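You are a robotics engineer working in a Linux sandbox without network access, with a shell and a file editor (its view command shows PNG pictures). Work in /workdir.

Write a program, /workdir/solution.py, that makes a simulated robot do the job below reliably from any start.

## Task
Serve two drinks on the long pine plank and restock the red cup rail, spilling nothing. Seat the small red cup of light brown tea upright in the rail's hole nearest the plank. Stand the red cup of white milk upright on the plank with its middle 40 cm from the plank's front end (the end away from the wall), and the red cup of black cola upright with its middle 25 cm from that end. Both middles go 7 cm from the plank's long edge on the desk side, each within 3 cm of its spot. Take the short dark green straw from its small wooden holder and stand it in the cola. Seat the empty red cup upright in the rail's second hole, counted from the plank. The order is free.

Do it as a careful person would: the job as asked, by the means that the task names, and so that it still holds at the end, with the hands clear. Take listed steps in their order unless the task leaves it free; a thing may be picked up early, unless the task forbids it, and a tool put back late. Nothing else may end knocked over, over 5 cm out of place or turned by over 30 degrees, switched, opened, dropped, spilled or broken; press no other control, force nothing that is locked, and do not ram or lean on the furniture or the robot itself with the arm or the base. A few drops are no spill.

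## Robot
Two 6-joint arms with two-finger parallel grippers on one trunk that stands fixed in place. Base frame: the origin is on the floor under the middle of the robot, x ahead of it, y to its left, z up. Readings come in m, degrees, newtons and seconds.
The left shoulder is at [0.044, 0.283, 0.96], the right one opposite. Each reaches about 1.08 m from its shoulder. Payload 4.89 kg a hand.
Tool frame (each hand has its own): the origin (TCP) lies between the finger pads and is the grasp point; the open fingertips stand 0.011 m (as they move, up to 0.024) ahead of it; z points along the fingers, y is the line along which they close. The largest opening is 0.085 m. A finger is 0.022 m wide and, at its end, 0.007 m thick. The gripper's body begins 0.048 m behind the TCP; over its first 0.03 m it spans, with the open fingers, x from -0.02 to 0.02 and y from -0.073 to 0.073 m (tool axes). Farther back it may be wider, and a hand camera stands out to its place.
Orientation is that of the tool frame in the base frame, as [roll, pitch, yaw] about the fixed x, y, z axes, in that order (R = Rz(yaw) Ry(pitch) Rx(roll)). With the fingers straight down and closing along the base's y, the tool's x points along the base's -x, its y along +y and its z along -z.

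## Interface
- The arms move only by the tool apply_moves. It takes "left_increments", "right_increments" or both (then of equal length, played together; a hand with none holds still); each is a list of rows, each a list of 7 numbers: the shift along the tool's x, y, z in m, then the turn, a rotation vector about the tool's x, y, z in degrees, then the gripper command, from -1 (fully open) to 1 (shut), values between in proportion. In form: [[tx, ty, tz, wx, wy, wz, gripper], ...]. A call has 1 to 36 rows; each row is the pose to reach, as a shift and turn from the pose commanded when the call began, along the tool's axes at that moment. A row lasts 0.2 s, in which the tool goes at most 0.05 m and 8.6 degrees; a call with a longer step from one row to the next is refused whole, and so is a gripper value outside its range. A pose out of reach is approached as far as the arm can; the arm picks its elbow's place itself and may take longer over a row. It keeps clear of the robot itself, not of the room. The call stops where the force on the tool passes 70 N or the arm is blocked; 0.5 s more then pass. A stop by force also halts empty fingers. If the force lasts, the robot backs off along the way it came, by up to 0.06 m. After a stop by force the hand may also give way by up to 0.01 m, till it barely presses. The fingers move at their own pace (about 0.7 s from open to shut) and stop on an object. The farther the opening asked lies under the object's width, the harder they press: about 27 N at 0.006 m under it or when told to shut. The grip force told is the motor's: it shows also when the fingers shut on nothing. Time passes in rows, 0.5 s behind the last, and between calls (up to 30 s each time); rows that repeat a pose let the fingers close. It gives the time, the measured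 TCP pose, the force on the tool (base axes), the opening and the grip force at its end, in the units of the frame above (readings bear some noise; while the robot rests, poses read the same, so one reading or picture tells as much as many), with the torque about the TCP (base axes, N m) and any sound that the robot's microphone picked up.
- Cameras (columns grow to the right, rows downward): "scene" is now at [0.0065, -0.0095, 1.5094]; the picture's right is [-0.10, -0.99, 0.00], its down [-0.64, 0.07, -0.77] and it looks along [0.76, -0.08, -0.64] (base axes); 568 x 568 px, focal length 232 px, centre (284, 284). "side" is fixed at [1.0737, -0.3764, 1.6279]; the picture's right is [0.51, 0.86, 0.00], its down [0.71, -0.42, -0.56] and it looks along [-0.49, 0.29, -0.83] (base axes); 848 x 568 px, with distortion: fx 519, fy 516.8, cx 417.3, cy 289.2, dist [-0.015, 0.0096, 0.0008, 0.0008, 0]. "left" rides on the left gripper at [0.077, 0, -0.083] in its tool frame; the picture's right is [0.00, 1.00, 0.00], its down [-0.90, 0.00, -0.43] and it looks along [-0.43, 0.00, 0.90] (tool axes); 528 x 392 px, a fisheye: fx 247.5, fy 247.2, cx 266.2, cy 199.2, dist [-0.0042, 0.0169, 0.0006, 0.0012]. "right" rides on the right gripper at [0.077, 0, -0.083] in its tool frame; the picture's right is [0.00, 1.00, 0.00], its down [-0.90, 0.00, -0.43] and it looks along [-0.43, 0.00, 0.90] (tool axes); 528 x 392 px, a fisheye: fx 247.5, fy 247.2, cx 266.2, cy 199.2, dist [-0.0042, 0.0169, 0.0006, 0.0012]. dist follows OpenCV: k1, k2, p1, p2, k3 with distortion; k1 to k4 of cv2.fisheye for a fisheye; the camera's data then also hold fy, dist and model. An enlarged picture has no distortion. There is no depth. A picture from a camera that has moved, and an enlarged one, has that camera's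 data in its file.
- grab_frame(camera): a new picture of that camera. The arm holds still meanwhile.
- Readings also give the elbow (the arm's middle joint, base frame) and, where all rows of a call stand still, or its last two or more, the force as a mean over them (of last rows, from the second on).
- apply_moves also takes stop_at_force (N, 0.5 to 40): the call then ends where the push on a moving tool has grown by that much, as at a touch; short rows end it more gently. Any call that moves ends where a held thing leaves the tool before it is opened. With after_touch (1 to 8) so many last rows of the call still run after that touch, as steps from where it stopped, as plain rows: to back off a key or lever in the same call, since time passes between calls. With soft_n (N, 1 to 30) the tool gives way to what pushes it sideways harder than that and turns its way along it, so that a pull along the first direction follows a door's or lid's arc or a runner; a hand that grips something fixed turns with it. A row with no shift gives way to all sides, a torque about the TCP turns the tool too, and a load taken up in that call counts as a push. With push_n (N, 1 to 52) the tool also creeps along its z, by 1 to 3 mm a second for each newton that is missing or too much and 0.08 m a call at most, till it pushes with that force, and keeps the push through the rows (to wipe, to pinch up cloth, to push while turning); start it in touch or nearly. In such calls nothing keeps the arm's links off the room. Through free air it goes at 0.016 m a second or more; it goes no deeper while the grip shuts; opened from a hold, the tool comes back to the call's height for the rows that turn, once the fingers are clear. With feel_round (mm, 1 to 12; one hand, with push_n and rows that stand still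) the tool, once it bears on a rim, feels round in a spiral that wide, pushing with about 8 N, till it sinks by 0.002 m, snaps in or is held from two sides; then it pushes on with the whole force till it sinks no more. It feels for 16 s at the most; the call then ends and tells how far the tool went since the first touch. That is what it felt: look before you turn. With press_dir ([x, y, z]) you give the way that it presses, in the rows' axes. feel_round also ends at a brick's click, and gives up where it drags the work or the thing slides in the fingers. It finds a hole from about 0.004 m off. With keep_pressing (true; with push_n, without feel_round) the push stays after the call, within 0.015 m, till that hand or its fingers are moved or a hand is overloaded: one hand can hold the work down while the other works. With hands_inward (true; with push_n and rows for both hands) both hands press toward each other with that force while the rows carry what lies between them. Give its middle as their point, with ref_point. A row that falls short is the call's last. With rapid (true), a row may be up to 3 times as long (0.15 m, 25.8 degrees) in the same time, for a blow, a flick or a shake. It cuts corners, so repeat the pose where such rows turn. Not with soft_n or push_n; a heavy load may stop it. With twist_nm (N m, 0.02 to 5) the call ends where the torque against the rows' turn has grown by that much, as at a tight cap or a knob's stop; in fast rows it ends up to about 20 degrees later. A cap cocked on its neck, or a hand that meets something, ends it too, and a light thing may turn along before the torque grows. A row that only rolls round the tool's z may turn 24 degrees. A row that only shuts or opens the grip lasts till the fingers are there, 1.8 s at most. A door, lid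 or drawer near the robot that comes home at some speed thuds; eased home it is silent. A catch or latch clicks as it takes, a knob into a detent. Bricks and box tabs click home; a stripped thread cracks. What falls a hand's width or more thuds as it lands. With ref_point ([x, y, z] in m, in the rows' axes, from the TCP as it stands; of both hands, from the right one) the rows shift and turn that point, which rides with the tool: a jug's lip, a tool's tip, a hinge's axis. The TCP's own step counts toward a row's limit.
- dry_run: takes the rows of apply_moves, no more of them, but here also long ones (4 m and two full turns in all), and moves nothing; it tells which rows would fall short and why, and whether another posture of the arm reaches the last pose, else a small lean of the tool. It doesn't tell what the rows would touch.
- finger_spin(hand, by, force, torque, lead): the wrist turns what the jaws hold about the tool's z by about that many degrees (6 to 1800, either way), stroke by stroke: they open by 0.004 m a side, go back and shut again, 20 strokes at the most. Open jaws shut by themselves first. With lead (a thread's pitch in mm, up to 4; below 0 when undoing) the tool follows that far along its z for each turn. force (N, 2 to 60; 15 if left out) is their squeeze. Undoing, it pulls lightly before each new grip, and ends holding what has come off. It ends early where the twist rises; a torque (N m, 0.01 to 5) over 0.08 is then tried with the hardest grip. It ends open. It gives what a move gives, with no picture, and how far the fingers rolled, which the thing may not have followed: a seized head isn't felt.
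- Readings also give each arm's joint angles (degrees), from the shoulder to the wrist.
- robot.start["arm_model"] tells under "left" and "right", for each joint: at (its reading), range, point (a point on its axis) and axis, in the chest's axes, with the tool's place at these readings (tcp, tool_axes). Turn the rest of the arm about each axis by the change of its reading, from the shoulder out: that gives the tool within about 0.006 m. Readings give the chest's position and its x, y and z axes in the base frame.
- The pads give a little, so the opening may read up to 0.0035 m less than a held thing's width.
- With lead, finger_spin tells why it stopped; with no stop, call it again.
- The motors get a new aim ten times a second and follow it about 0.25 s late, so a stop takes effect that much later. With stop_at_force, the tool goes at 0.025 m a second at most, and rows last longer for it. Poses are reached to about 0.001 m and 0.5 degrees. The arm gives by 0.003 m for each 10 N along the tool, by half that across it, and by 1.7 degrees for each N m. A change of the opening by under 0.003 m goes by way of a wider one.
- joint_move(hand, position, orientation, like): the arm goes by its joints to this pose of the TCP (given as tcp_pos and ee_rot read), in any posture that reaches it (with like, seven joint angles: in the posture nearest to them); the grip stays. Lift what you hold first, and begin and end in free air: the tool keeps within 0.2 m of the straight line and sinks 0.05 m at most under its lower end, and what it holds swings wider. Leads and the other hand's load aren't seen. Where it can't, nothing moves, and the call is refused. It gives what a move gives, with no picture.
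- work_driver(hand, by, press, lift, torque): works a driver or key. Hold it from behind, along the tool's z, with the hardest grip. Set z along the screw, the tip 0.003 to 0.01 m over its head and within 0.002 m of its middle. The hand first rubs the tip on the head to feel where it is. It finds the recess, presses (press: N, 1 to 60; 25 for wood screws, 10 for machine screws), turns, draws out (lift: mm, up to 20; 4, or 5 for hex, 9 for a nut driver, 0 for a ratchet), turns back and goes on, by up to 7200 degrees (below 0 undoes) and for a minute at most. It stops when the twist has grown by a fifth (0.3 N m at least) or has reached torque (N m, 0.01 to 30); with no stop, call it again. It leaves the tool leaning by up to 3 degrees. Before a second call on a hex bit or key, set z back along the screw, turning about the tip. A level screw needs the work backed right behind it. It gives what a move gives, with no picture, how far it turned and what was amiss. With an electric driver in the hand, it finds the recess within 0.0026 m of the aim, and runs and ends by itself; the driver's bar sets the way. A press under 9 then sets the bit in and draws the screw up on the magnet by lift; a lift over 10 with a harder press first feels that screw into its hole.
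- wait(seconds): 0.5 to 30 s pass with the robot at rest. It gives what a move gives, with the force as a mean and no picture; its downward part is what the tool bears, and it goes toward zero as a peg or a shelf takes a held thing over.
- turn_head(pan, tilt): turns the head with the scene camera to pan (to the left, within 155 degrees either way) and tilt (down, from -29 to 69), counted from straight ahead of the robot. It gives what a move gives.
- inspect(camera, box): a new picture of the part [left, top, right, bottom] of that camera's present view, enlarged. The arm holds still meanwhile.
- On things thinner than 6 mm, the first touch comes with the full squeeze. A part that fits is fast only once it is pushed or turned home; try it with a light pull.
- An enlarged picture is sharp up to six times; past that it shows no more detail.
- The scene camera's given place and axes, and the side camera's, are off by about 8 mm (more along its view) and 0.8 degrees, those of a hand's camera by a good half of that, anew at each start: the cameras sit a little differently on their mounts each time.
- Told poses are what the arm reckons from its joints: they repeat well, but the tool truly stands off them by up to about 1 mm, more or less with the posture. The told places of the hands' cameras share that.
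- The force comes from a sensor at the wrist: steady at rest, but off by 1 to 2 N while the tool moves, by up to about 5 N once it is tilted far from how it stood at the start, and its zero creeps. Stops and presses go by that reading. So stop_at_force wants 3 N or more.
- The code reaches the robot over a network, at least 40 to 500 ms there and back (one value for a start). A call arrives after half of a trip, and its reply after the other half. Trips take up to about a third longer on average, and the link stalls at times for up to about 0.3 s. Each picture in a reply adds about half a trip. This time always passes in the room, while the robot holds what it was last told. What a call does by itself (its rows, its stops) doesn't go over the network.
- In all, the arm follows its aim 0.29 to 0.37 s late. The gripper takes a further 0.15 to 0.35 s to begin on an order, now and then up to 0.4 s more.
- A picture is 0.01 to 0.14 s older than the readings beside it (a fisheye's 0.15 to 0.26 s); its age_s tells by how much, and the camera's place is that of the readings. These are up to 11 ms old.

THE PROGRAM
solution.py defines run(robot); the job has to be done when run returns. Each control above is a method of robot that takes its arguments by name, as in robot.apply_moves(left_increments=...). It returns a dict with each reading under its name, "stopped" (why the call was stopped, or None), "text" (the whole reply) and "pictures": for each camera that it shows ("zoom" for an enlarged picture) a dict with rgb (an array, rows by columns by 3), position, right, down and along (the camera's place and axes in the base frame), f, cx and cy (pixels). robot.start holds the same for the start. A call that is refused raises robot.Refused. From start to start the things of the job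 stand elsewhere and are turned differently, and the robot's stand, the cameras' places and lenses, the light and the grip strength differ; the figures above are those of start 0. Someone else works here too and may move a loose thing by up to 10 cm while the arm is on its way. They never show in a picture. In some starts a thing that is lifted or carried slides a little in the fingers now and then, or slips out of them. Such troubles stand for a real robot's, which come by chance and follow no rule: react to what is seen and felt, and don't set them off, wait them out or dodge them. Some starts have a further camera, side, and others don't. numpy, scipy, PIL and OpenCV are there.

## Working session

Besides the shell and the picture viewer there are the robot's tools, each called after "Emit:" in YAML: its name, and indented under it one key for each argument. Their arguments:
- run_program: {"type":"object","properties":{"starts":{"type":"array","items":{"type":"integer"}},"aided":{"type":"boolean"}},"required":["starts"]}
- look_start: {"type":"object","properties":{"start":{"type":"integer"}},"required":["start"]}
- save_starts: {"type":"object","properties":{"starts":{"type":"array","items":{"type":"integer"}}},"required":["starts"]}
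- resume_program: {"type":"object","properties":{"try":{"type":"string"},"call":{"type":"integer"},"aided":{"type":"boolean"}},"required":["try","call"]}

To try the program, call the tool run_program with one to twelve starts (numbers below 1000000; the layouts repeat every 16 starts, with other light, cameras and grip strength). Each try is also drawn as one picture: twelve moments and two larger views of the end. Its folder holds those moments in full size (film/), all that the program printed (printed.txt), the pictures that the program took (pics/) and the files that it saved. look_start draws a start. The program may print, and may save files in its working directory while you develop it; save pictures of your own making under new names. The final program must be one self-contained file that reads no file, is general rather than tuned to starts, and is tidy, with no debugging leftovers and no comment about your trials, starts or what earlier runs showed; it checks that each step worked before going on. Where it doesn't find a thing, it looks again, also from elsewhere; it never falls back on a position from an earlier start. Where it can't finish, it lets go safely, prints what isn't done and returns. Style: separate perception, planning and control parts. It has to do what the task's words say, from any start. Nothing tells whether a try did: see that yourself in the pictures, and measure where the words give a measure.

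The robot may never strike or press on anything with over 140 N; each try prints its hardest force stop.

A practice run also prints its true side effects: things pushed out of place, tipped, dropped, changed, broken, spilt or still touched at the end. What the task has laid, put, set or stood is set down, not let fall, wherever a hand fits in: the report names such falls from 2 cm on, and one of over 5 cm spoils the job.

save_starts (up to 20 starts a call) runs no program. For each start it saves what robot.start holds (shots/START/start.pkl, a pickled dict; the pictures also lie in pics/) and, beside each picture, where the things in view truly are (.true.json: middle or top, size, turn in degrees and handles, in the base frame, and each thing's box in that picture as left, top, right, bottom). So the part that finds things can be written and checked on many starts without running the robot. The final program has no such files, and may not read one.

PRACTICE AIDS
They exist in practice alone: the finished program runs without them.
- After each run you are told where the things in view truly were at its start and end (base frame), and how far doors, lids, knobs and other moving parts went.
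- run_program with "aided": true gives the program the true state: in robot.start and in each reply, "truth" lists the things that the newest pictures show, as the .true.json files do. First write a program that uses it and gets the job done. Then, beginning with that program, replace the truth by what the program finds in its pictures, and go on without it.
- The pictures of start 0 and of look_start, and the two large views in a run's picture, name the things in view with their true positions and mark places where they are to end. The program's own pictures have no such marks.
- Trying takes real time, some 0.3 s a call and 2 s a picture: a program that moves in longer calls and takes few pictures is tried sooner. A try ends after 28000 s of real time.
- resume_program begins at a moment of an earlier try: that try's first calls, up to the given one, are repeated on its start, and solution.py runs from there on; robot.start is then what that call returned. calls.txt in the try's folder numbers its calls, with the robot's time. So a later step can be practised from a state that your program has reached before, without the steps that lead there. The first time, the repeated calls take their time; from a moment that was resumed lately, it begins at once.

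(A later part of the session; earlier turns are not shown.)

```bash
cd /workdir && ls && cat build.sh && wc -l src/*.py && cat src/a_head.py src/b_perception.py
```

```text
aided1.py
base.py
build.sh
dump.py
e1.py
e2.py
e3.py
e4.py
e5.py
e6.py
ed.py
exp.py
exp2.py
exp3.py
exp4.py
exp5.py
exp6.py
final.py
held.sh
lg.py
mont.py
pics
quiet.py
runs
shots
showlog.py
sl.py
solution.py
src
src_v1
start0
t1.py
t2.py
t3.py
t4.py
t5.py
t6.py
t7.py
t8.py
t9.py
v
cat src/a_head.py src/b_perception.py src/c_planning.py src/d_control.py > final.py
if [ "$1" = final ]; then cp final.py solution.py; else cat final.py src/z_dev.py $1 > solution.py; fi
python3 -c "import solution"
   60 src/a_head.py
  424 src/b_perception.py
  262 src/c_planning.py
  463 src/d_control.py
  229 src/p1.py
   46 src/z_dev.py
 1484 total
"""Serve milk and cola on the plank, stand the straw in the cola and restock the cup rail.

The right arm does the work and its hand camera does the measuring. Lengths are in metres,
angles in degrees, and points in the robot's base frame.
"""
from dataclasses import dataclass, replace
from itertools import product

import cv2
import numpy as np
from scipy import ndimage
from scipy.optimize import least_squares
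from scipy.spatial.transform import Rotation

UP = np.array([0.0, 0.0, 1.0])

# The order: how far along the plank each drink goes, and which hole takes the other cups.
FROM_FRONT_END = {"milk": 0.40, "cola": 0.25}
FROM_DESK_EDGE = 0.07
HOLE_NUMBER = {"tea": 0, "empty": 1}

# Sizes of the things. A cup's place is the middle of the bright crest of its rim.
RIM_RADIUS = 0.0245
CREST_RADIUS = 0.0232
CREST_HEIGHT = 0.046
HOLE_RADIUS = 0.0202
HOLE_DEPTH = 0.013
RAIL_HEIGHT = 0.038
STRAW_LENGTH = 0.070
STRAW_WIDTH = 0.006
USUAL_DESK_HEIGHT = 0.75


def unit(vector):
    return vector / np.maximum(np.linalg.norm(vector, axis=-1, keepdims=True), 1e-12)


def at_height(point, z):
    return np.array([point[0], point[1], z])


def flat_distance(a, b):
    return float(np.hypot(a[0] - b[0], a[1] - b[1]))


def heading_of(vector):
    return float(np.degrees(np.arctan2(vector[1], vector[0])))


def toward(heading):
    """Horizontal unit vectors at the given headings."""
    angle = np.radians(heading)
    return np.stack([np.cos(angle), np.sin(angle), np.zeros_like(angle)], axis=-1)


def fingertip_reach(opening):
    """How far the fingertips stand ahead of the TCP at this opening."""
    return 0.0245 - 0.0135 * (opening / 0.085) ** 2.5


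# --------------------------------------------------------------------------------------------
# Perception: from pictures to places
# --------------------------------------------------------------------------------------------

SPOKES = toward(np.arange(0.0, 360.0, 5.0))


@dataclass
class Gripper:
    """Pose and opening of the gripper at the moment of a picture."""
    position: np.ndarray
    axes: np.ndarray
    opening: float

    def hides(self, eye, points):
        eye = (eye - self.position) @ self.axes
        sight = (points - self.position) @ self.axes - eye
        hidden = np.zeros(points.shape[:-1], bool)
        for face in (0.013, -0.013):
            share = (face - eye[0]) / np.minimum(sight[..., 0], -1e-6)
            across = np.abs(eye[1] + share * sight[..., 1]) - self.opening / 2
            depth = eye[2] + share * sight[..., 2]
            thickness = np.interp(depth - fingertip_reach(self.opening),
                                  [-0.062, -0.06, -0.036, -0.018, 0.002], 
                                  [1.0, 0.04, 0.028, 0.013, 0.011], right=-1.0)
            hidden |= (share < 1) & (((across > -0.001) & (across < thickness)) | (depth < -0.04))
        return hidden


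class View:
    """A picture and the geometry that ties its pixels to the base frame."""

    def __init__(self, picture, gripper=None):
        self.rgb = picture["rgb"].astype(np.float32)
        self.focal = np.array([picture["f"], picture.get("fy", picture["f"])])
        self.middle = np.array([picture["cx"], picture["cy"]])
        self.fisheye = picture["dist"] if picture.get("model") == "fisheye" else None
        axes = np.transpose([picture["right"], picture["down"], picture["along"]])
        self.eye = self.told_eye = np.array(picture["position"], float)
        self.axes = self.told_axes = Rotation.from_matrix(axes).as_matrix()
        self.gripper = gripper

    def remount(self, mount):
        """Correct the told camera pose by a shift and a turn in the camera's own axes."""
        self.eye = self.told_eye + self.told_axes @ mount[:3]
        self.axes = self.told_axes @ cv2.Rodrigues(mount[3:])[0]

    def project(self, points):
        local = (points - self.eye) @ self.axes
        if self.fisheye is None:
            return self.middle + self.focal * local[..., :2] / np.maximum(local[..., 2:], 1e-3)
        side = np.maximum(np.linalg.norm(local[..., :2], axis=-1, keepdims=True), 1e-9)
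        angle = np.arctan2(side, local[..., 2:])
        bent = angle * np.polyval([*self.fisheye[::-1], 1.0], angle ** 2)
        return self.middle + self.focal * local[..., :2] * bent / side

    def colours(self, points):
        """Colours seen toward a two-dimensional grid of points."""
        return cv2.remap(self.rgb, self.project(points).astype(np.float32), None, cv2.INTER_LINEAR)

    def shows(self, points):
        """Whether points lie inside the picture and are not behind the gripper."""
        pixels = self.project(points)
        inside = np.all((pixels > 1) & (pixels < np.array(self.rgb.shape[1::-1]) - 2), axis=-1)
        if self.fisheye is not None:
            inside &= np.linalg.norm((pixels - self.middle) / self.focal, axis=-1) < 1.1
        if self.gripper is not None:
            inside &= ~self.gripper.hides(self.eye, points)
        return inside

    def slide(self, points, z):
        """Where the lines of sight through the points reach height z."""
        sight = points - self.eye
        return self.eye + sight * (z - self.eye[2]) / sight[..., 2:]


class Plan:
    """A view redrawn as seen from straight above, on the horizontal plane through `centre`."""

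    def __init__(self, view, centre, reach, step):
        ticks = np.arange(-reach, reach, step)
        x, y = np.meshgrid(centre[0] + ticks, centre[1] + ticks, indexing="ij")
        self.step = step
        self.points = np.stack([x, y, np.full_like(x, centre[2])], axis=-1)
        self.valid = view.shows(self.points)
        self.rgb = cv2.GaussianBlur(view.colours(self.points), (0, 0), 0.7)


def whiteness(rgb):
    """High on the cups' white rims, low on wood, red paint and dark things."""
    return rgb[..., 2] - 0.5 * rgb[..., 0]


def redness(rgb):
    """Over 0.4 on the rail and the cups' walls, near zero on wood and grey."""
    red, green, blue = np.moveaxis(rgb, -1, 0)
    return (red - green - np.abs(green - blue)) / (red + 25)


def is_dark_green(rgb):
    red, green, blue = np.moveaxis(rgb, -1, 0)
    return (green > 1.5 * blue + 3) & (red < 1.17 * green) & (green < 130)


def regions(mask, least_area):
    """Masks of the connected regions of a mask, the largest first."""
    labels, _ = ndimage.label(mask)
    areas = np.bincount(labels.ravel())[1:]
    return [labels == index + 1 for index in np.argsort(-areas) if areas[index] >= least_area]


def red_regions(plan):
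    red = ndimage.binary_opening((redness(plan.rgb) > 0.35) & plan.valid)
    return regions(red, 0.004 / plan.step ** 2)


@dataclass
class Board:
    """A level rectangular top: its middle, the heading of its length, and its size."""
    middle: np.ndarray
    heading: float
    length: float
    width: float

    def point(self, along, leftward=0.0):
        return self.middle + along * toward(self.heading) + leftward * toward(self.heading + 90)


def find_rail(view, around, reach):
    """The long red rail, heading to the robot's left; `around` lies at about its height."""
    plan = Plan(view, around, reach, reach / 200)
    for region in red_regions(plan):
        corners = cv2.boxPoints(cv2.minAreaRect(plan.points[region][:, :2].astype(np.float32)))
        short, long = sorted(np.diff(corners[:3], axis=0), key=np.linalg.norm)
        rail = Board(at_height(corners.mean(axis=0), around[2]), heading_of(long) % 180,
                     float(np.linalg.norm(long)), float(np.linalg.norm(short)))
        if 0.27 < rail.length < 0.55 and 0.06 < rail.width < 0.2:
            return rail
    return None


class Ring:
    """A level circle found in one view; its distance follows from its apparent size."""

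    def __init__(self, view, centre, support):
        self.view = view
        self.local = (centre - view.eye) @ view.axes
        self.support = support

    @property
    def centre(self):
        return self.view.eye + self.view.axes @ self.local


def rim_crest(rgb):
    return -40 * ndimage.gaussian_filter1d(whiteness(rgb), 9, axis=1, order=2, mode="nearest")


def paint_edge(rgb):
    return 225 * ndimage.gaussian_filter1d(redness(rgb), 9, axis=1, order=1, mode="nearest")


def trace_ring(view, guess, radius, response):
    """Fit a level circle of known radius to the peaks of `response` along its spokes."""
    design = np.column_stack([SPOKES[:, :2], np.ones(len(SPOKES))])
    offsets = np.arange(-0.007, 0.007, 0.0001)
    centre = guess
    for window in (0.0035, 0.002, 0.0015, 0.0015):
        strength = response(view.colours(centre + SPOKES[:, None] * (radius + offsets)[:, None]))
        peaks = strength == ndimage.maximum_filter1d(strength, 5, axis=1)
        strength = np.where(peaks & (np.abs(offsets) <= window), strength, 0)
        found = offsets[strength.argmax(axis=1)]
        usable = view.shows(centre + SPOKES * radius) & (strength.max(axis=1) > 1)
        if usable.mean() < 0.35:
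            return None
        misfit = found - np.median(found[usable])
        for scale in (0.003, 0.0015, 0.0008, 0.0005, 0.0005):
            weight = usable / (1 + (misfit / scale) ** 2)
            fit = np.linalg.lstsq(design * weight[:, None], found * weight, rcond=None)[0]
            misfit = found - design @ fit
        centre = view.eye + (centre + at_height(fit, 0) - view.eye) * radius / (radius + fit[2])
    return Ring(view, centre, float(np.mean(usable & (np.abs(misfit) < 0.0007))))


def find_rims(view, around, reach, spread):
    """Rims of upright cups within `reach` of a point and within `spread` of its height."""
    plan = Plan(view, around, reach + 0.04, 0.00125)
    patch = cv2.getStructuringElement(cv2.MORPH_ELLIPSE, (7, 7))
    crest = cv2.morphologyEx(whiteness(plan.rgb), cv2.MORPH_TOPHAT, patch)
    crest = crest / (cv2.dilate(crest, patch) + 8) * plan.valid
    drop = view.eye[2] - around[2]
    smallest, largest = CREST_RADIUS / plan.step * drop / np.maximum(
        [drop + spread, drop - spread], 0.05)
    radii = np.arange(smallest - 0.5, largest + 1)
    ticks = np.arange(-int(largest) - 6, int(largest) + 7)
    distance = np.hypot(*np.meshgrid(ticks, ticks))
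    scores = []
    for radius in radii:
        on, off = np.exp(-(distance - radius) ** 2), np.exp(-(distance - radius - 3) ** 2)
        scores.append(cv2.filter2D(crest, -1, on / on.sum() - off / off.sum()))
    best, size = np.max(scores, axis=0), radii[np.argmax(scores, axis=0)] * plan.step
    rims = []
    for spot in zip(*np.nonzero((best > 0.2) & (best == cv2.dilate(best, np.ones((31, 31)))))):
        guess = view.eye + (plan.points[spot] - view.eye) * CREST_RADIUS / size[spot]
        rim = trace_ring(view, guess, CREST_RADIUS, rim_crest)
        if rim and rim.support > 0.6 and flat_distance(rim.centre, around) < reach:
            rims.append(rim)
    return sorted(rims, key=lambda rim: flat_distance(rim.centre, around))


def find_slide(view, rim_in_tool):
    """How far a held cup has slid toward the fingertips from where it was gripped."""
    sideways = np.linspace(-0.0015, 0.0015, 5)
    shifts = np.array(list(product(sideways, sideways, np.arange(-0.026, 0.022, 0.0005))))
    places = view.gripper.position + (rim_in_tool + shifts) @ view.gripper.axes.T

    def brightness(radius):
        colours = view.colours(places[:, None] + SPOKES * radius)
        return np.log(np.maximum(whiteness(colours), 0) + 15)

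    inner, crest, outer = (brightness(CREST_RADIUS + offset) for offset in (-0.0022, 0, 0.0022))
    ridge = np.clip(crest - inner, -0.3, 0.3) + np.clip(crest - outer, -0.6, 0.6)
    scores = np.mean(ridge * view.shows(places[:, None] + SPOKES * CREST_RADIUS), axis=1)
    best = np.argmax(scores - 10000 * np.sum(shifts[:, :2] ** 2, axis=1))
    return shifts[best, 2] if scores[best] > 0.2 else None


def find_holes(view, around, reach):
    """Free holes of the rail; `around` lies at about the height of the rail's top."""
    plan = Plan(view, around, max(reach, 0.06) + 0.04, 0.00125)
    holes = []
    for paint in red_regions(plan):
        gaps = ndimage.binary_fill_holes(ndimage.binary_closing(paint, iterations=2)) & ~paint
        for gap in regions(ndimage.binary_opening(gaps, iterations=3), 300):
            radius = plan.step * np.sqrt(gap.sum() / np.pi)
            red, _, blue = np.mean(plan.rgb[gap], axis=0)
            if 0.7 < radius / HOLE_RADIUS < 1.4 and blue < 0.7 * red:
                guess = view.eye + (plan.points[gap].mean(axis=0) - view.eye) * HOLE_RADIUS / radius
                hole = trace_ring(view, guess, HOLE_RADIUS, paint_edge)
                if hole and hole.support > 0.6 and flat_distance(hole.centre, around) < reach:
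                    holes.append(hole)
    return holes


def contents_of(rim):
    """What a cup holds, from a view nearly straight into it."""
    white = np.median(rim.view.colours((rim.centre + SPOKES * CREST_RADIUS)[None])[0], axis=0)
    surface = rim.centre - 0.024 * UP + SPOKES * np.linspace(0.005, 0.014, 8)[:, None, None]
    _, green, blue = (rim.view.colours(surface).reshape(-1, 3) / white).T
    if np.percentile(green, 25) < 0.09:
        return "cola"
    if np.percentile(green, 25) > 0.5:
        return "milk"
    return "tea" if np.median(blue / np.maximum(green, 0.01)) < 0.84 else "empty"


def cross_sights(eyes, points, trust=0.0):
    """The place nearest to the lines of sight; `trust` weighs the points' own distances."""
    sights = unit(np.subtract(points, eyes))
    weights = np.eye(3) - (1 - trust) * sights[:, :, None] * sights[:, None, :]
    aims = np.einsum("nij,nj->i", weights, points)
    return np.linalg.lstsq(weights.sum(axis=0), aims, rcond=None)[0]


def locate(rings):
    """The common centre of one circle seen in one or more views."""
    return cross_sights([ring.view.eye for ring in rings], [ring.centre for ring in rings], 0.002)


def show_one_circle(rings):
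    """Whether the lines of sight meet, at about the distances that the rings' sizes tell."""
    misses = locate(rings) - [ring.centre for ring in rings]
    sights = unit(np.array([ring.centre - ring.view.eye for ring in rings]))
    return (np.linalg.norm(misses, axis=1).max() < 0.045
            and np.linalg.norm(np.cross(misses, sights), axis=1).max() < 0.014)


def group_rings(rings):
    """Sort rings into groups that show the same circle from different views."""
    groups = []
    for ring in sorted(rings, key=lambda ring: -ring.support):
        group = next((group for group in groups if show_one_circle([*group, ring])), None)
        if group is None:
            groups.append([ring])
        elif all(other.view is not ring.view for other in group):
            group.append(ring)
    return groups


def calibrate_mount(views, groups):
    """The hand camera's mounting error that makes all views agree, and the misfit in pixels."""
    def misfits(unknowns):
        for view in views:
            view.remount(unknowns[:6])
        seen = [250 * (unit((centre - ring.view.eye) @ ring.view.axes) - unit(ring.local))
                for centre, group in zip(unknowns[6:].reshape(-1, 3), groups) for ring in group]
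        return np.concatenate([80 * unknowns[:3], 40 * unknowns[3:6], *seen])

    first = np.concatenate([np.zeros(6), *map(locate, groups)])
    rough = least_squares(misfits, first, loss="soft_l1", f_scale=1.0, x_scale=0.001)
    fine = least_squares(misfits, rough.x, loss="cauchy", f_scale=0.7, x_scale=0.001)
    errors = np.linalg.norm(misfits(fine.x)[6:].reshape(-1, 3), axis=1)
    return fine.x[:6], float(np.median(errors))


def wood_edge(view, starts, way, wood):
    """Where scans from the start points first come onto wood as bright as `wood`."""
    points = starts[:, None] + np.arange(0, 0.09, 0.0005)[:, None] * way
    bright = ndimage.minimum_filter1d(view.colours(points)[..., 1], 21, axis=1, origin=-10)
    first = (bright > 0.65 * wood).argmax(axis=1)
    rows = np.arange(len(starts))
    clear = view.shows(points[rows, first]) & view.shows(points[rows, first - 6])
    return points[rows, first][clear & (first > 6)]


def find_plank(views, guess):
    """Fit the plank's front end, long edges and height; it heads away from its front end."""
    ahead, left = toward(guess.heading), toward(guess.heading + 90)
    front = guess.point(-guess.length / 2)
    outside = guess.width / 2 + 0.045
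    scans = [(front - 0.05 * ahead + np.linspace(-0.04, 0.04, 12)[:, None] * left, ahead),
             (front - outside * left + np.linspace(0.03, 0.4, 38)[:, None] * ahead, left),
             (front + outside * left + np.linspace(0.02, 0.11, 14)[:, None] * ahead, -left)]
    edges = []
    for view in views:
        patch = Plan(view, front + 0.05 * ahead, 0.025, 0.005)
        for edge, (starts, way) in enumerate(scans):
            if patch.valid.all() and (view.eye - starts[0]) @ way > 0.06:
                wood = np.median(patch.rgb[..., 1])
                edges.append((view, edge, wood_edge(view, starts, way, wood)))
    which = np.array([edge for _, edge, points in edges for _ in points], int)
    if len(set(which)) < 3:
        return None

    def misfits(unknowns):
        *offsets, turn, z = unknowns
        normals = toward(guess.heading + np.degrees(turn) + np.array([0, 90, 90]))
        return np.concatenate([(view.slide(points, z) - front) @ normals[edge] - offsets[edge]
                               for view, edge, points in edges])

    fit = [0, -guess.width / 2, guess.width / 2, 0, front[2]]
    for loss in ("soft_l1", "cauchy"):
        fit = least_squares(misfits, fit, loss=loss, f_scale=0.001, x_scale=0.001).x
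    end, right_edge, left_edge, turn, z = fit
    agreeing = np.bincount(which[np.abs(misfits(fit)) < 0.002], minlength=3)
    if agreeing.min() < 8 or not 0.1 < left_edge - right_edge < 0.2:
        return None
    plank = Board(at_height(front, z), guess.heading + np.degrees(turn), guess.length,
                  left_edge - right_edge)
    return replace(plank, middle=plank.point(end + plank.length / 2, (left_edge + right_edge) / 2))


@dataclass
class Bar:
    """A dark green streak in one view: two points on the lines of sight through its ends."""
    view: View
    ends: np.ndarray


def find_bar(view, around, reach):
    """The largest dark green streak of the straw's width near a point."""
    plan = Plan(view, around, reach, 0.0005)
    green = is_dark_green(cv2.GaussianBlur(plan.rgb, (0, 0), 1.0)) & plan.valid
    green = ndimage.binary_opening(ndimage.binary_closing(green, iterations=2), iterations=2)
    for region in regions(green, 120):
        points = plan.points[region]
        middle = points.mean(axis=0)
        way = np.linalg.eigh(np.cov(points.T))[1][:, -1]
        along = (points - middle) @ way
        length = np.ptp(along)
        width = len(points) * plan.step ** 2 / length
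        if 0.45 < width / STRAW_WIDTH < 1.6 and 1.8 * width < length < 1.7 * STRAW_LENGTH:
            spans = np.array([along.min() + width / 2, along.max() - width / 2])
            return Bar(view, middle + spans[:, None] * way)
    return None


@dataclass
class Straw:
    tip: np.ndarray
    foot: np.ndarray

    @property
    def way(self):
        return unit(self.tip - self.foot)


def locate_straw(bars):
    """The straw that two or more views agree on; its lower part may be hidden."""
    eyes = np.array([bar.view.eye for bar in bars])
    fits = []
    for orders in product((1, -1), repeat=len(bars) - 1):
        seen = np.array([bar.ends[::order] for bar, order in zip(bars, (1, *orders))])
        ends = [cross_sights(eyes, seen[:, end]) for end in (0, 1)]
        misses = [np.cross(ends[end] - eyes, unit(seen[:, end] - eyes)) for end in (0, 1)]
        fits.append((np.linalg.norm(misses, axis=-1).mean(), ends))
    miss, ends = min(fits, key=lambda fit: fit[0])
    lower, tip = sorted(ends, key=lambda end: end[2])
    if miss > 0.003 or not 0.3 < np.linalg.norm(tip - lower) / STRAW_LENGTH < 1.2:
        return None
    return Straw(tip, tip + STRAW_LENGTH * unit(lower - tip))


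def straw_shows_in(view, cup):
    """Whether the straw is seen crossing the cup's mouth."""
    bar = find_bar(view, cup, 0.06)
    if bar is None:
        return False
    nearest_end = min(flat_distance(end, cup) for end in bar.ends)
    nearest = min(flat_distance(point, cup) for point in np.linspace(*bar.ends, 30))
    return nearest_end < RIM_RADIUS and nearest < 0.8 * RIM_RADIUS


def find_held_foot(view, straw):
    """Place of the foot of a held straw that may have slid along its length."""
    sideways = np.linspace(-0.005, 0.005, 21)[:, None] * view.gripper.axes[:, 1]
    line = straw.foot - np.arange(-0.025, 0.035, 0.0005)[:, None] * straw.way
    green = is_dark_green(cv2.GaussianBlur(view.colours(line[:, None] + sideways), (0, 0), 1.0))
    for region in regions(ndimage.binary_opening(green, iterations=2), 100):
        last = np.flatnonzero(region.any(axis=1))[-1]
        return line[last] + 0.002 * straw.way + sideways[region[last - 6]].mean(axis=0)
    return None
```

```bash
cd /workdir && cat src/c_planning.py
```

```text
# --------------------------------------------------------------------------------------------
# Planning: from places to poses
# --------------------------------------------------------------------------------------------

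FINGERS_DOWN = Rotation.from_euler("y", 180, degrees=True)
CAMERA_PLACE = np.array([0.077, 0.0, -0.083])
GAZE_LEAN = 12.0    # the gaze passes between the fingers, this far off the tool's axis
GAZE = Rotation.from_euler("y", -GAZE_LEAN, degrees=True).apply(UP)
ARM_ROOT = np.array([0.06, -0.42, 0.96])
WIDEST = 0.085
VIEW_OPENING = 0.075
STRAW_OPENING = 0.024

# Views of the rail: the aim's place along and behind the rail, then distance, yaw and lean.
SURVEY = [(-0.06, 0.08, 0.36, 0, -8), (-0.02, 0.0, 0.26, 0, 15), (0.0, 0.0, 0.28, -70, -5),
          (0.0, 0.03, 0.26, 0, -32), (0.0, 0.0, 0.28, 85, -5),
          (-0.26, 0.02, 0.24, 0, -12), (-0.26, 0.12, 0.30, 0, -25)]


@dataclass(frozen=True)
class Pose:
    """The TCP's place, with the fingers down, then turned, leant from the camera and rolled."""
    position: np.ndarray
    yaw: float = 0.0
    lean: float = 0.0
    roll: float = 0.0

    @classmethod
    def from_reading(cls, position, angles):
        turn = Rotation.from_euler("xyz", angles, degrees=True) * FINGERS_DOWN.inv()
        yaw, roll, pitch = turn.as_euler("ZXY", degrees=True)
        return cls(np.array(position, float), yaw, -pitch, roll)

    @classmethod
    def bringing(cls, tool_point, target, *angles):
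        """The pose that brings a point of the tool frame to the target."""
        return cls(target - cls(target, *angles).rotation.apply(tool_point), *angles)

    @property
    def angles(self):
        return np.array([self.yaw, self.lean, self.roll])

    @property
    def rotation(self):
        turn = Rotation.from_euler("ZXY", [self.yaw, self.roll, -self.lean], degrees=True)
        return turn * FINGERS_DOWN

    def to_tool(self, points):
        return self.rotation.inv().apply(points - self.position)

    def to_base(self, points):
        return self.position + self.rotation.apply(points)

    def shifted(self, shift):
        return replace(self, position=self.position + shift)

    def at_least(self, z):
        return self.shifted(max(z - self.position[2], 0) * UP)

    def blend(self, other, share):
        return Pose(self.position + share * (other.position - self.position),
                    *(self.angles + share * (other.angles - self.angles)))


REST = {"left": Pose(np.array([0.42, 0.52, 1.15])), "right": Pose(np.array([0.42, -0.52, 1.15]))}


def viewpoint(target, distance, yaw, lean):
    return Pose.bringing(CAMERA_PLACE + distance * GAZE, target, yaw, lean)


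def viewpoints(target, distance, yaw, lean):
    """The wanted viewpoint, then others that stand higher or ask for less reach."""
    outward = heading_of(target - ARM_ROOT)
    concessions = (0, 0), (0.5, 5), (1, 12), (1, 22), (1, 35)
    for extra_distance, (share, extra_lean) in product((0, 0.06), concessions):
        yield viewpoint(target, distance + extra_distance, yaw + share * (outward - yaw),
                        min(lean + extra_lean, 35))


def overhead_viewpoints(target, yaw):
    return viewpoints(target, 0.22, yaw, -GAZE_LEAN)


def survey_viewpoints(rail, attempt):
    for along, behind, distance, yaw, lean in SURVEY:
        yield viewpoints(rail.point(along, -behind), distance + 0.03 * attempt,
                         rail.heading - 90 + yaw + 15 * attempt, lean)


def guess_plank(rail):
    """A first guess at the plank, which runs to the wall from the rail's right end."""
    return Board(rail.point(-rail.length / 2 - 0.07, -0.23) + 0.02 * UP, rail.heading - 90,
                 0.6, 0.14)


def holes_in_order(rail, free_holes, cups):
    """Tops of the rail's holes, counted from the plank, up to the first gap in the row."""
    seats = [cup + (HOLE_DEPTH - CREST_HEIGHT) * UP for cup in cups]
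    seats = [seat for seat in seats if abs(seat[2] - rail.middle[2]) < 0.006
             and abs((seat - rail.middle) @ toward(rail.heading + 90)) < rail.width / 2]
    last, widest_gap, holes = rail.point(-rail.length / 2), 0.09, []
    for hole in sorted(free_holes + seats, key=lambda hole: hole @ toward(rail.heading)):
        if flat_distance(hole, last) > widest_gap:
            break
        holes.append(at_height(hole, rail.middle[2]))
        last, widest_gap = hole, 0.13
    return holes


def hand_outline(opening):
    """Points on the fingers, the gripper's body, the wrist and the camera, in the tool frame."""
    half = opening / 2
    profile = [(half, fingertip_reach(opening)), (half + 0.007, fingertip_reach(opening)),
               (half + 0.010, -0.005), (half + 0.025, -0.025), (half + 0.032, -0.048),
               (half, -0.048), (0.0, -0.048), (0.073, -0.075)]
    fingers = [(x, side * y, z) for y, z in profile for side in (-1, 1) for x in (-0.011, 0.011)]
    camera = CAMERA_PLACE + list(product((-0.02, 0.02), (-0.02, 0.02), (-0.04, 0.01)))
    return np.vstack([fingers, camera, 0.045 * SPOKES[::9] - 0.09 * UP])


@dataclass
class Bench:
    """What is known of the things on the desk."""
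    rail: Board
    plank: Board
    holes: list
    cups: dict
    straw: Straw = None
    holder: np.ndarray = None

    @property
    def desk_height(self):
        return self.rail.middle[2] - RAIL_HEIGHT

    @property
    def travel_height(self):
        """A TCP height at which the empty hand passes over everything."""
        return self.plank.middle[2] + STRAW_LENGTH + 0.05

    def spot(self, name):
        """Where the bottom of this cup belongs."""
        if name in HOLE_NUMBER:
            return self.holes[HOLE_NUMBER[name]] - HOLE_DEPTH * UP
        return self.plank.point(FROM_FRONT_END[name] - self.plank.length / 2,
                                self.plank.width / 2 - FROM_DESK_EDGE)

    def is_served(self, name):
        if name not in self.cups:
            return False
        bottom, spot = self.cups[name] - CREST_HEIGHT * UP, self.spot(name)
        return flat_distance(bottom, spot) < 0.015 and abs(bottom[2] - spot[2]) < 0.009

    def is_spot_free(self, name):
        return all(flat_distance(cup, self.spot(name)) > 2 * RIM_RADIUS + 0.01
                   for other, cup in self.cups.items() if other != name)

    def obstacles(self, points, ignored):
        """Each obstacle's level distances from the points, with the height of its top."""
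        yield np.full(len(points), -1.0), self.desk_height
        for board in (self.rail, self.plank):
            local = (points - board.middle) @ toward(board.heading + np.array([0, 90])).T
            beyond = np.abs(local) - [board.length / 2, board.width / 2]
            yield beyond.max(axis=1), board.middle[2]
        posts = [(cup, RIM_RADIUS) for name, cup in self.cups.items() if name != ignored]
        if self.holder is not None:
            posts.append((self.holder, 0.038))
        if self.straw is not None and ignored not in ("straw", "cola"):
            posts.append((self.straw.tip, STRAW_WIDTH))
        for top, radius in posts:
            yield np.linalg.norm((points - top)[:, :2], axis=1) - radius, top[2]

    def clearance(self, pose, opening, ignored=None):
        points = pose.to_base(hand_outline(opening))
        return min(np.maximum(beside, points[:, 2] - top).min()
                   for beside, top in self.obstacles(points, ignored))

    def highest_between(self, start, end, ignored):
        """Height of the highest thing that a load passes over on its way."""
        return max(top for beside, top in self.obstacles(np.linspace(start, end, 60), ignored)
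                   if beside.min() < 0.05)

    def roomiest(self, poses, opening, ignored):
        """The poses where the hand fits: those with ample room first, in their given order."""
        rooms = [min(self.clearance(pose, opening, ignored), 0.008) for pose in poses]
        return [poses[index] for index in np.argsort(np.negative(rooms), kind="stable")
                if rooms[index] > 0.001]

    def search_spots(self, near):
        """Places to look at that cover the work area, the nearest first."""
        spots = [self.rail.point(along, -behind)
                 for along in (-0.26, -0.04, 0.18, 0.34) for behind in (0.08, 0.28)]
        return sorted(spots, key=lambda spot: flat_distance(spot, near))


@dataclass(frozen=True)
class Hold:
    """A way to hold a cup: the fingers' openings, and the TCP's place beside and above the cup."""
    opening: float
    closing: float
    beside: float = 0.0
    above: float = 0.0
    roll: float = 0.0

    @property
    def rim_in_tool(self):
        return Pose(np.array([0.0, self.beside, self.above]), roll=self.roll).to_tool(np.zeros(3))


# The thin cups crack when squeezed across, so they are pinched by their wall, above the drink.
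# The tea leaves no room for a finger, but its cup is sturdy.
BY_THE_WALL = Hold(opening=0.024, closing=0.0, beside=0.020, above=0.003, roll=-11.0)
ACROSS_THE_RIM = Hold(opening=0.075, closing=0.042)
HOLDS = {"tea": ACROSS_THE_RIM, "milk": BY_THE_WALL, "cola": BY_THE_WALL, "empty": BY_THE_WALL}


def cup_poses(bench, name, place, leans):
    """Ways to hold a cup at a place; fingers that close across the rail come first."""
    hold = HOLDS[name]
    poses = [Pose.bringing(hold.rim_in_tool, place, bench.rail.heading + turn, lean, hold.roll)
             for lean in leans for turn in sorted(range(-165, 61, 15), key=abs)]
    return bench.roomiest(poses, hold.opening, name)


def raised_over(pose, z):
    """The pose, lifted as far as it takes to keep the pinching hand above a height."""
    lowest = pose.to_base(hand_outline(STRAW_WIDTH))[:, 2].min()
    return pose.shifted(max(z - lowest, 0) * UP)


def straw_grips(bench):
    """Ways to pinch an end of the straw so that it can be turned upright afterwards."""
    straws = [bench.straw]
    if bench.straw.way[2] < 0.3:
        straws.append(Straw(bench.straw.foot, bench.straw.tip))
    outward = heading_of(bench.straw.tip - ARM_ROOT)
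    poses = []
    for slant, straw in product((20, 32, 45), straws):
        along = [(heading_of(straw.way) + turn + 150) % 360 - 150 for turn in (0, 180)]
        for yaw in [*(outward + np.array([0, -30, 30, -60, 60])), *along]:
            ahead, aside = toward(np.array([yaw, yaw + 90])) @ straw.way
            lean = slant - np.degrees(np.arctan2(ahead, straw.way[2]))
            if abs(aside) < 0.1 and -50 < lean < 40:
                pose = Pose.bringing(0.014 * UP, straw.tip - 0.005 * straw.way, yaw, lean)
                poses.append(raised_over(pose, straw.foot[2] + 0.002))
    return bench.roomiest(poses, STRAW_OPENING, "straw")


def upright_lean(held):
    """The lean at which a straw, given in the tool frame, hangs straight down."""
    return float(np.degrees(np.arctan2(-held.way[0], -held.way[2])))


def straw_releases(bench, held, yaw):
    """Poses that stand the held straw in the cola and keep the fingers out of the cup."""
    rim = bench.cups["cola"]
    floor = rim + (0.005 - CREST_HEIGHT) * UP
    poses = [raised_over(Pose.bringing(held.foot, floor, other, upright_lean(held)), rim[2] + 0.002)
             for other in sorted(range(-135, 181, 15), key=lambda other: abs(other - yaw))]
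    return bench.roomiest(poses, STRAW_OPENING, "cola")
```

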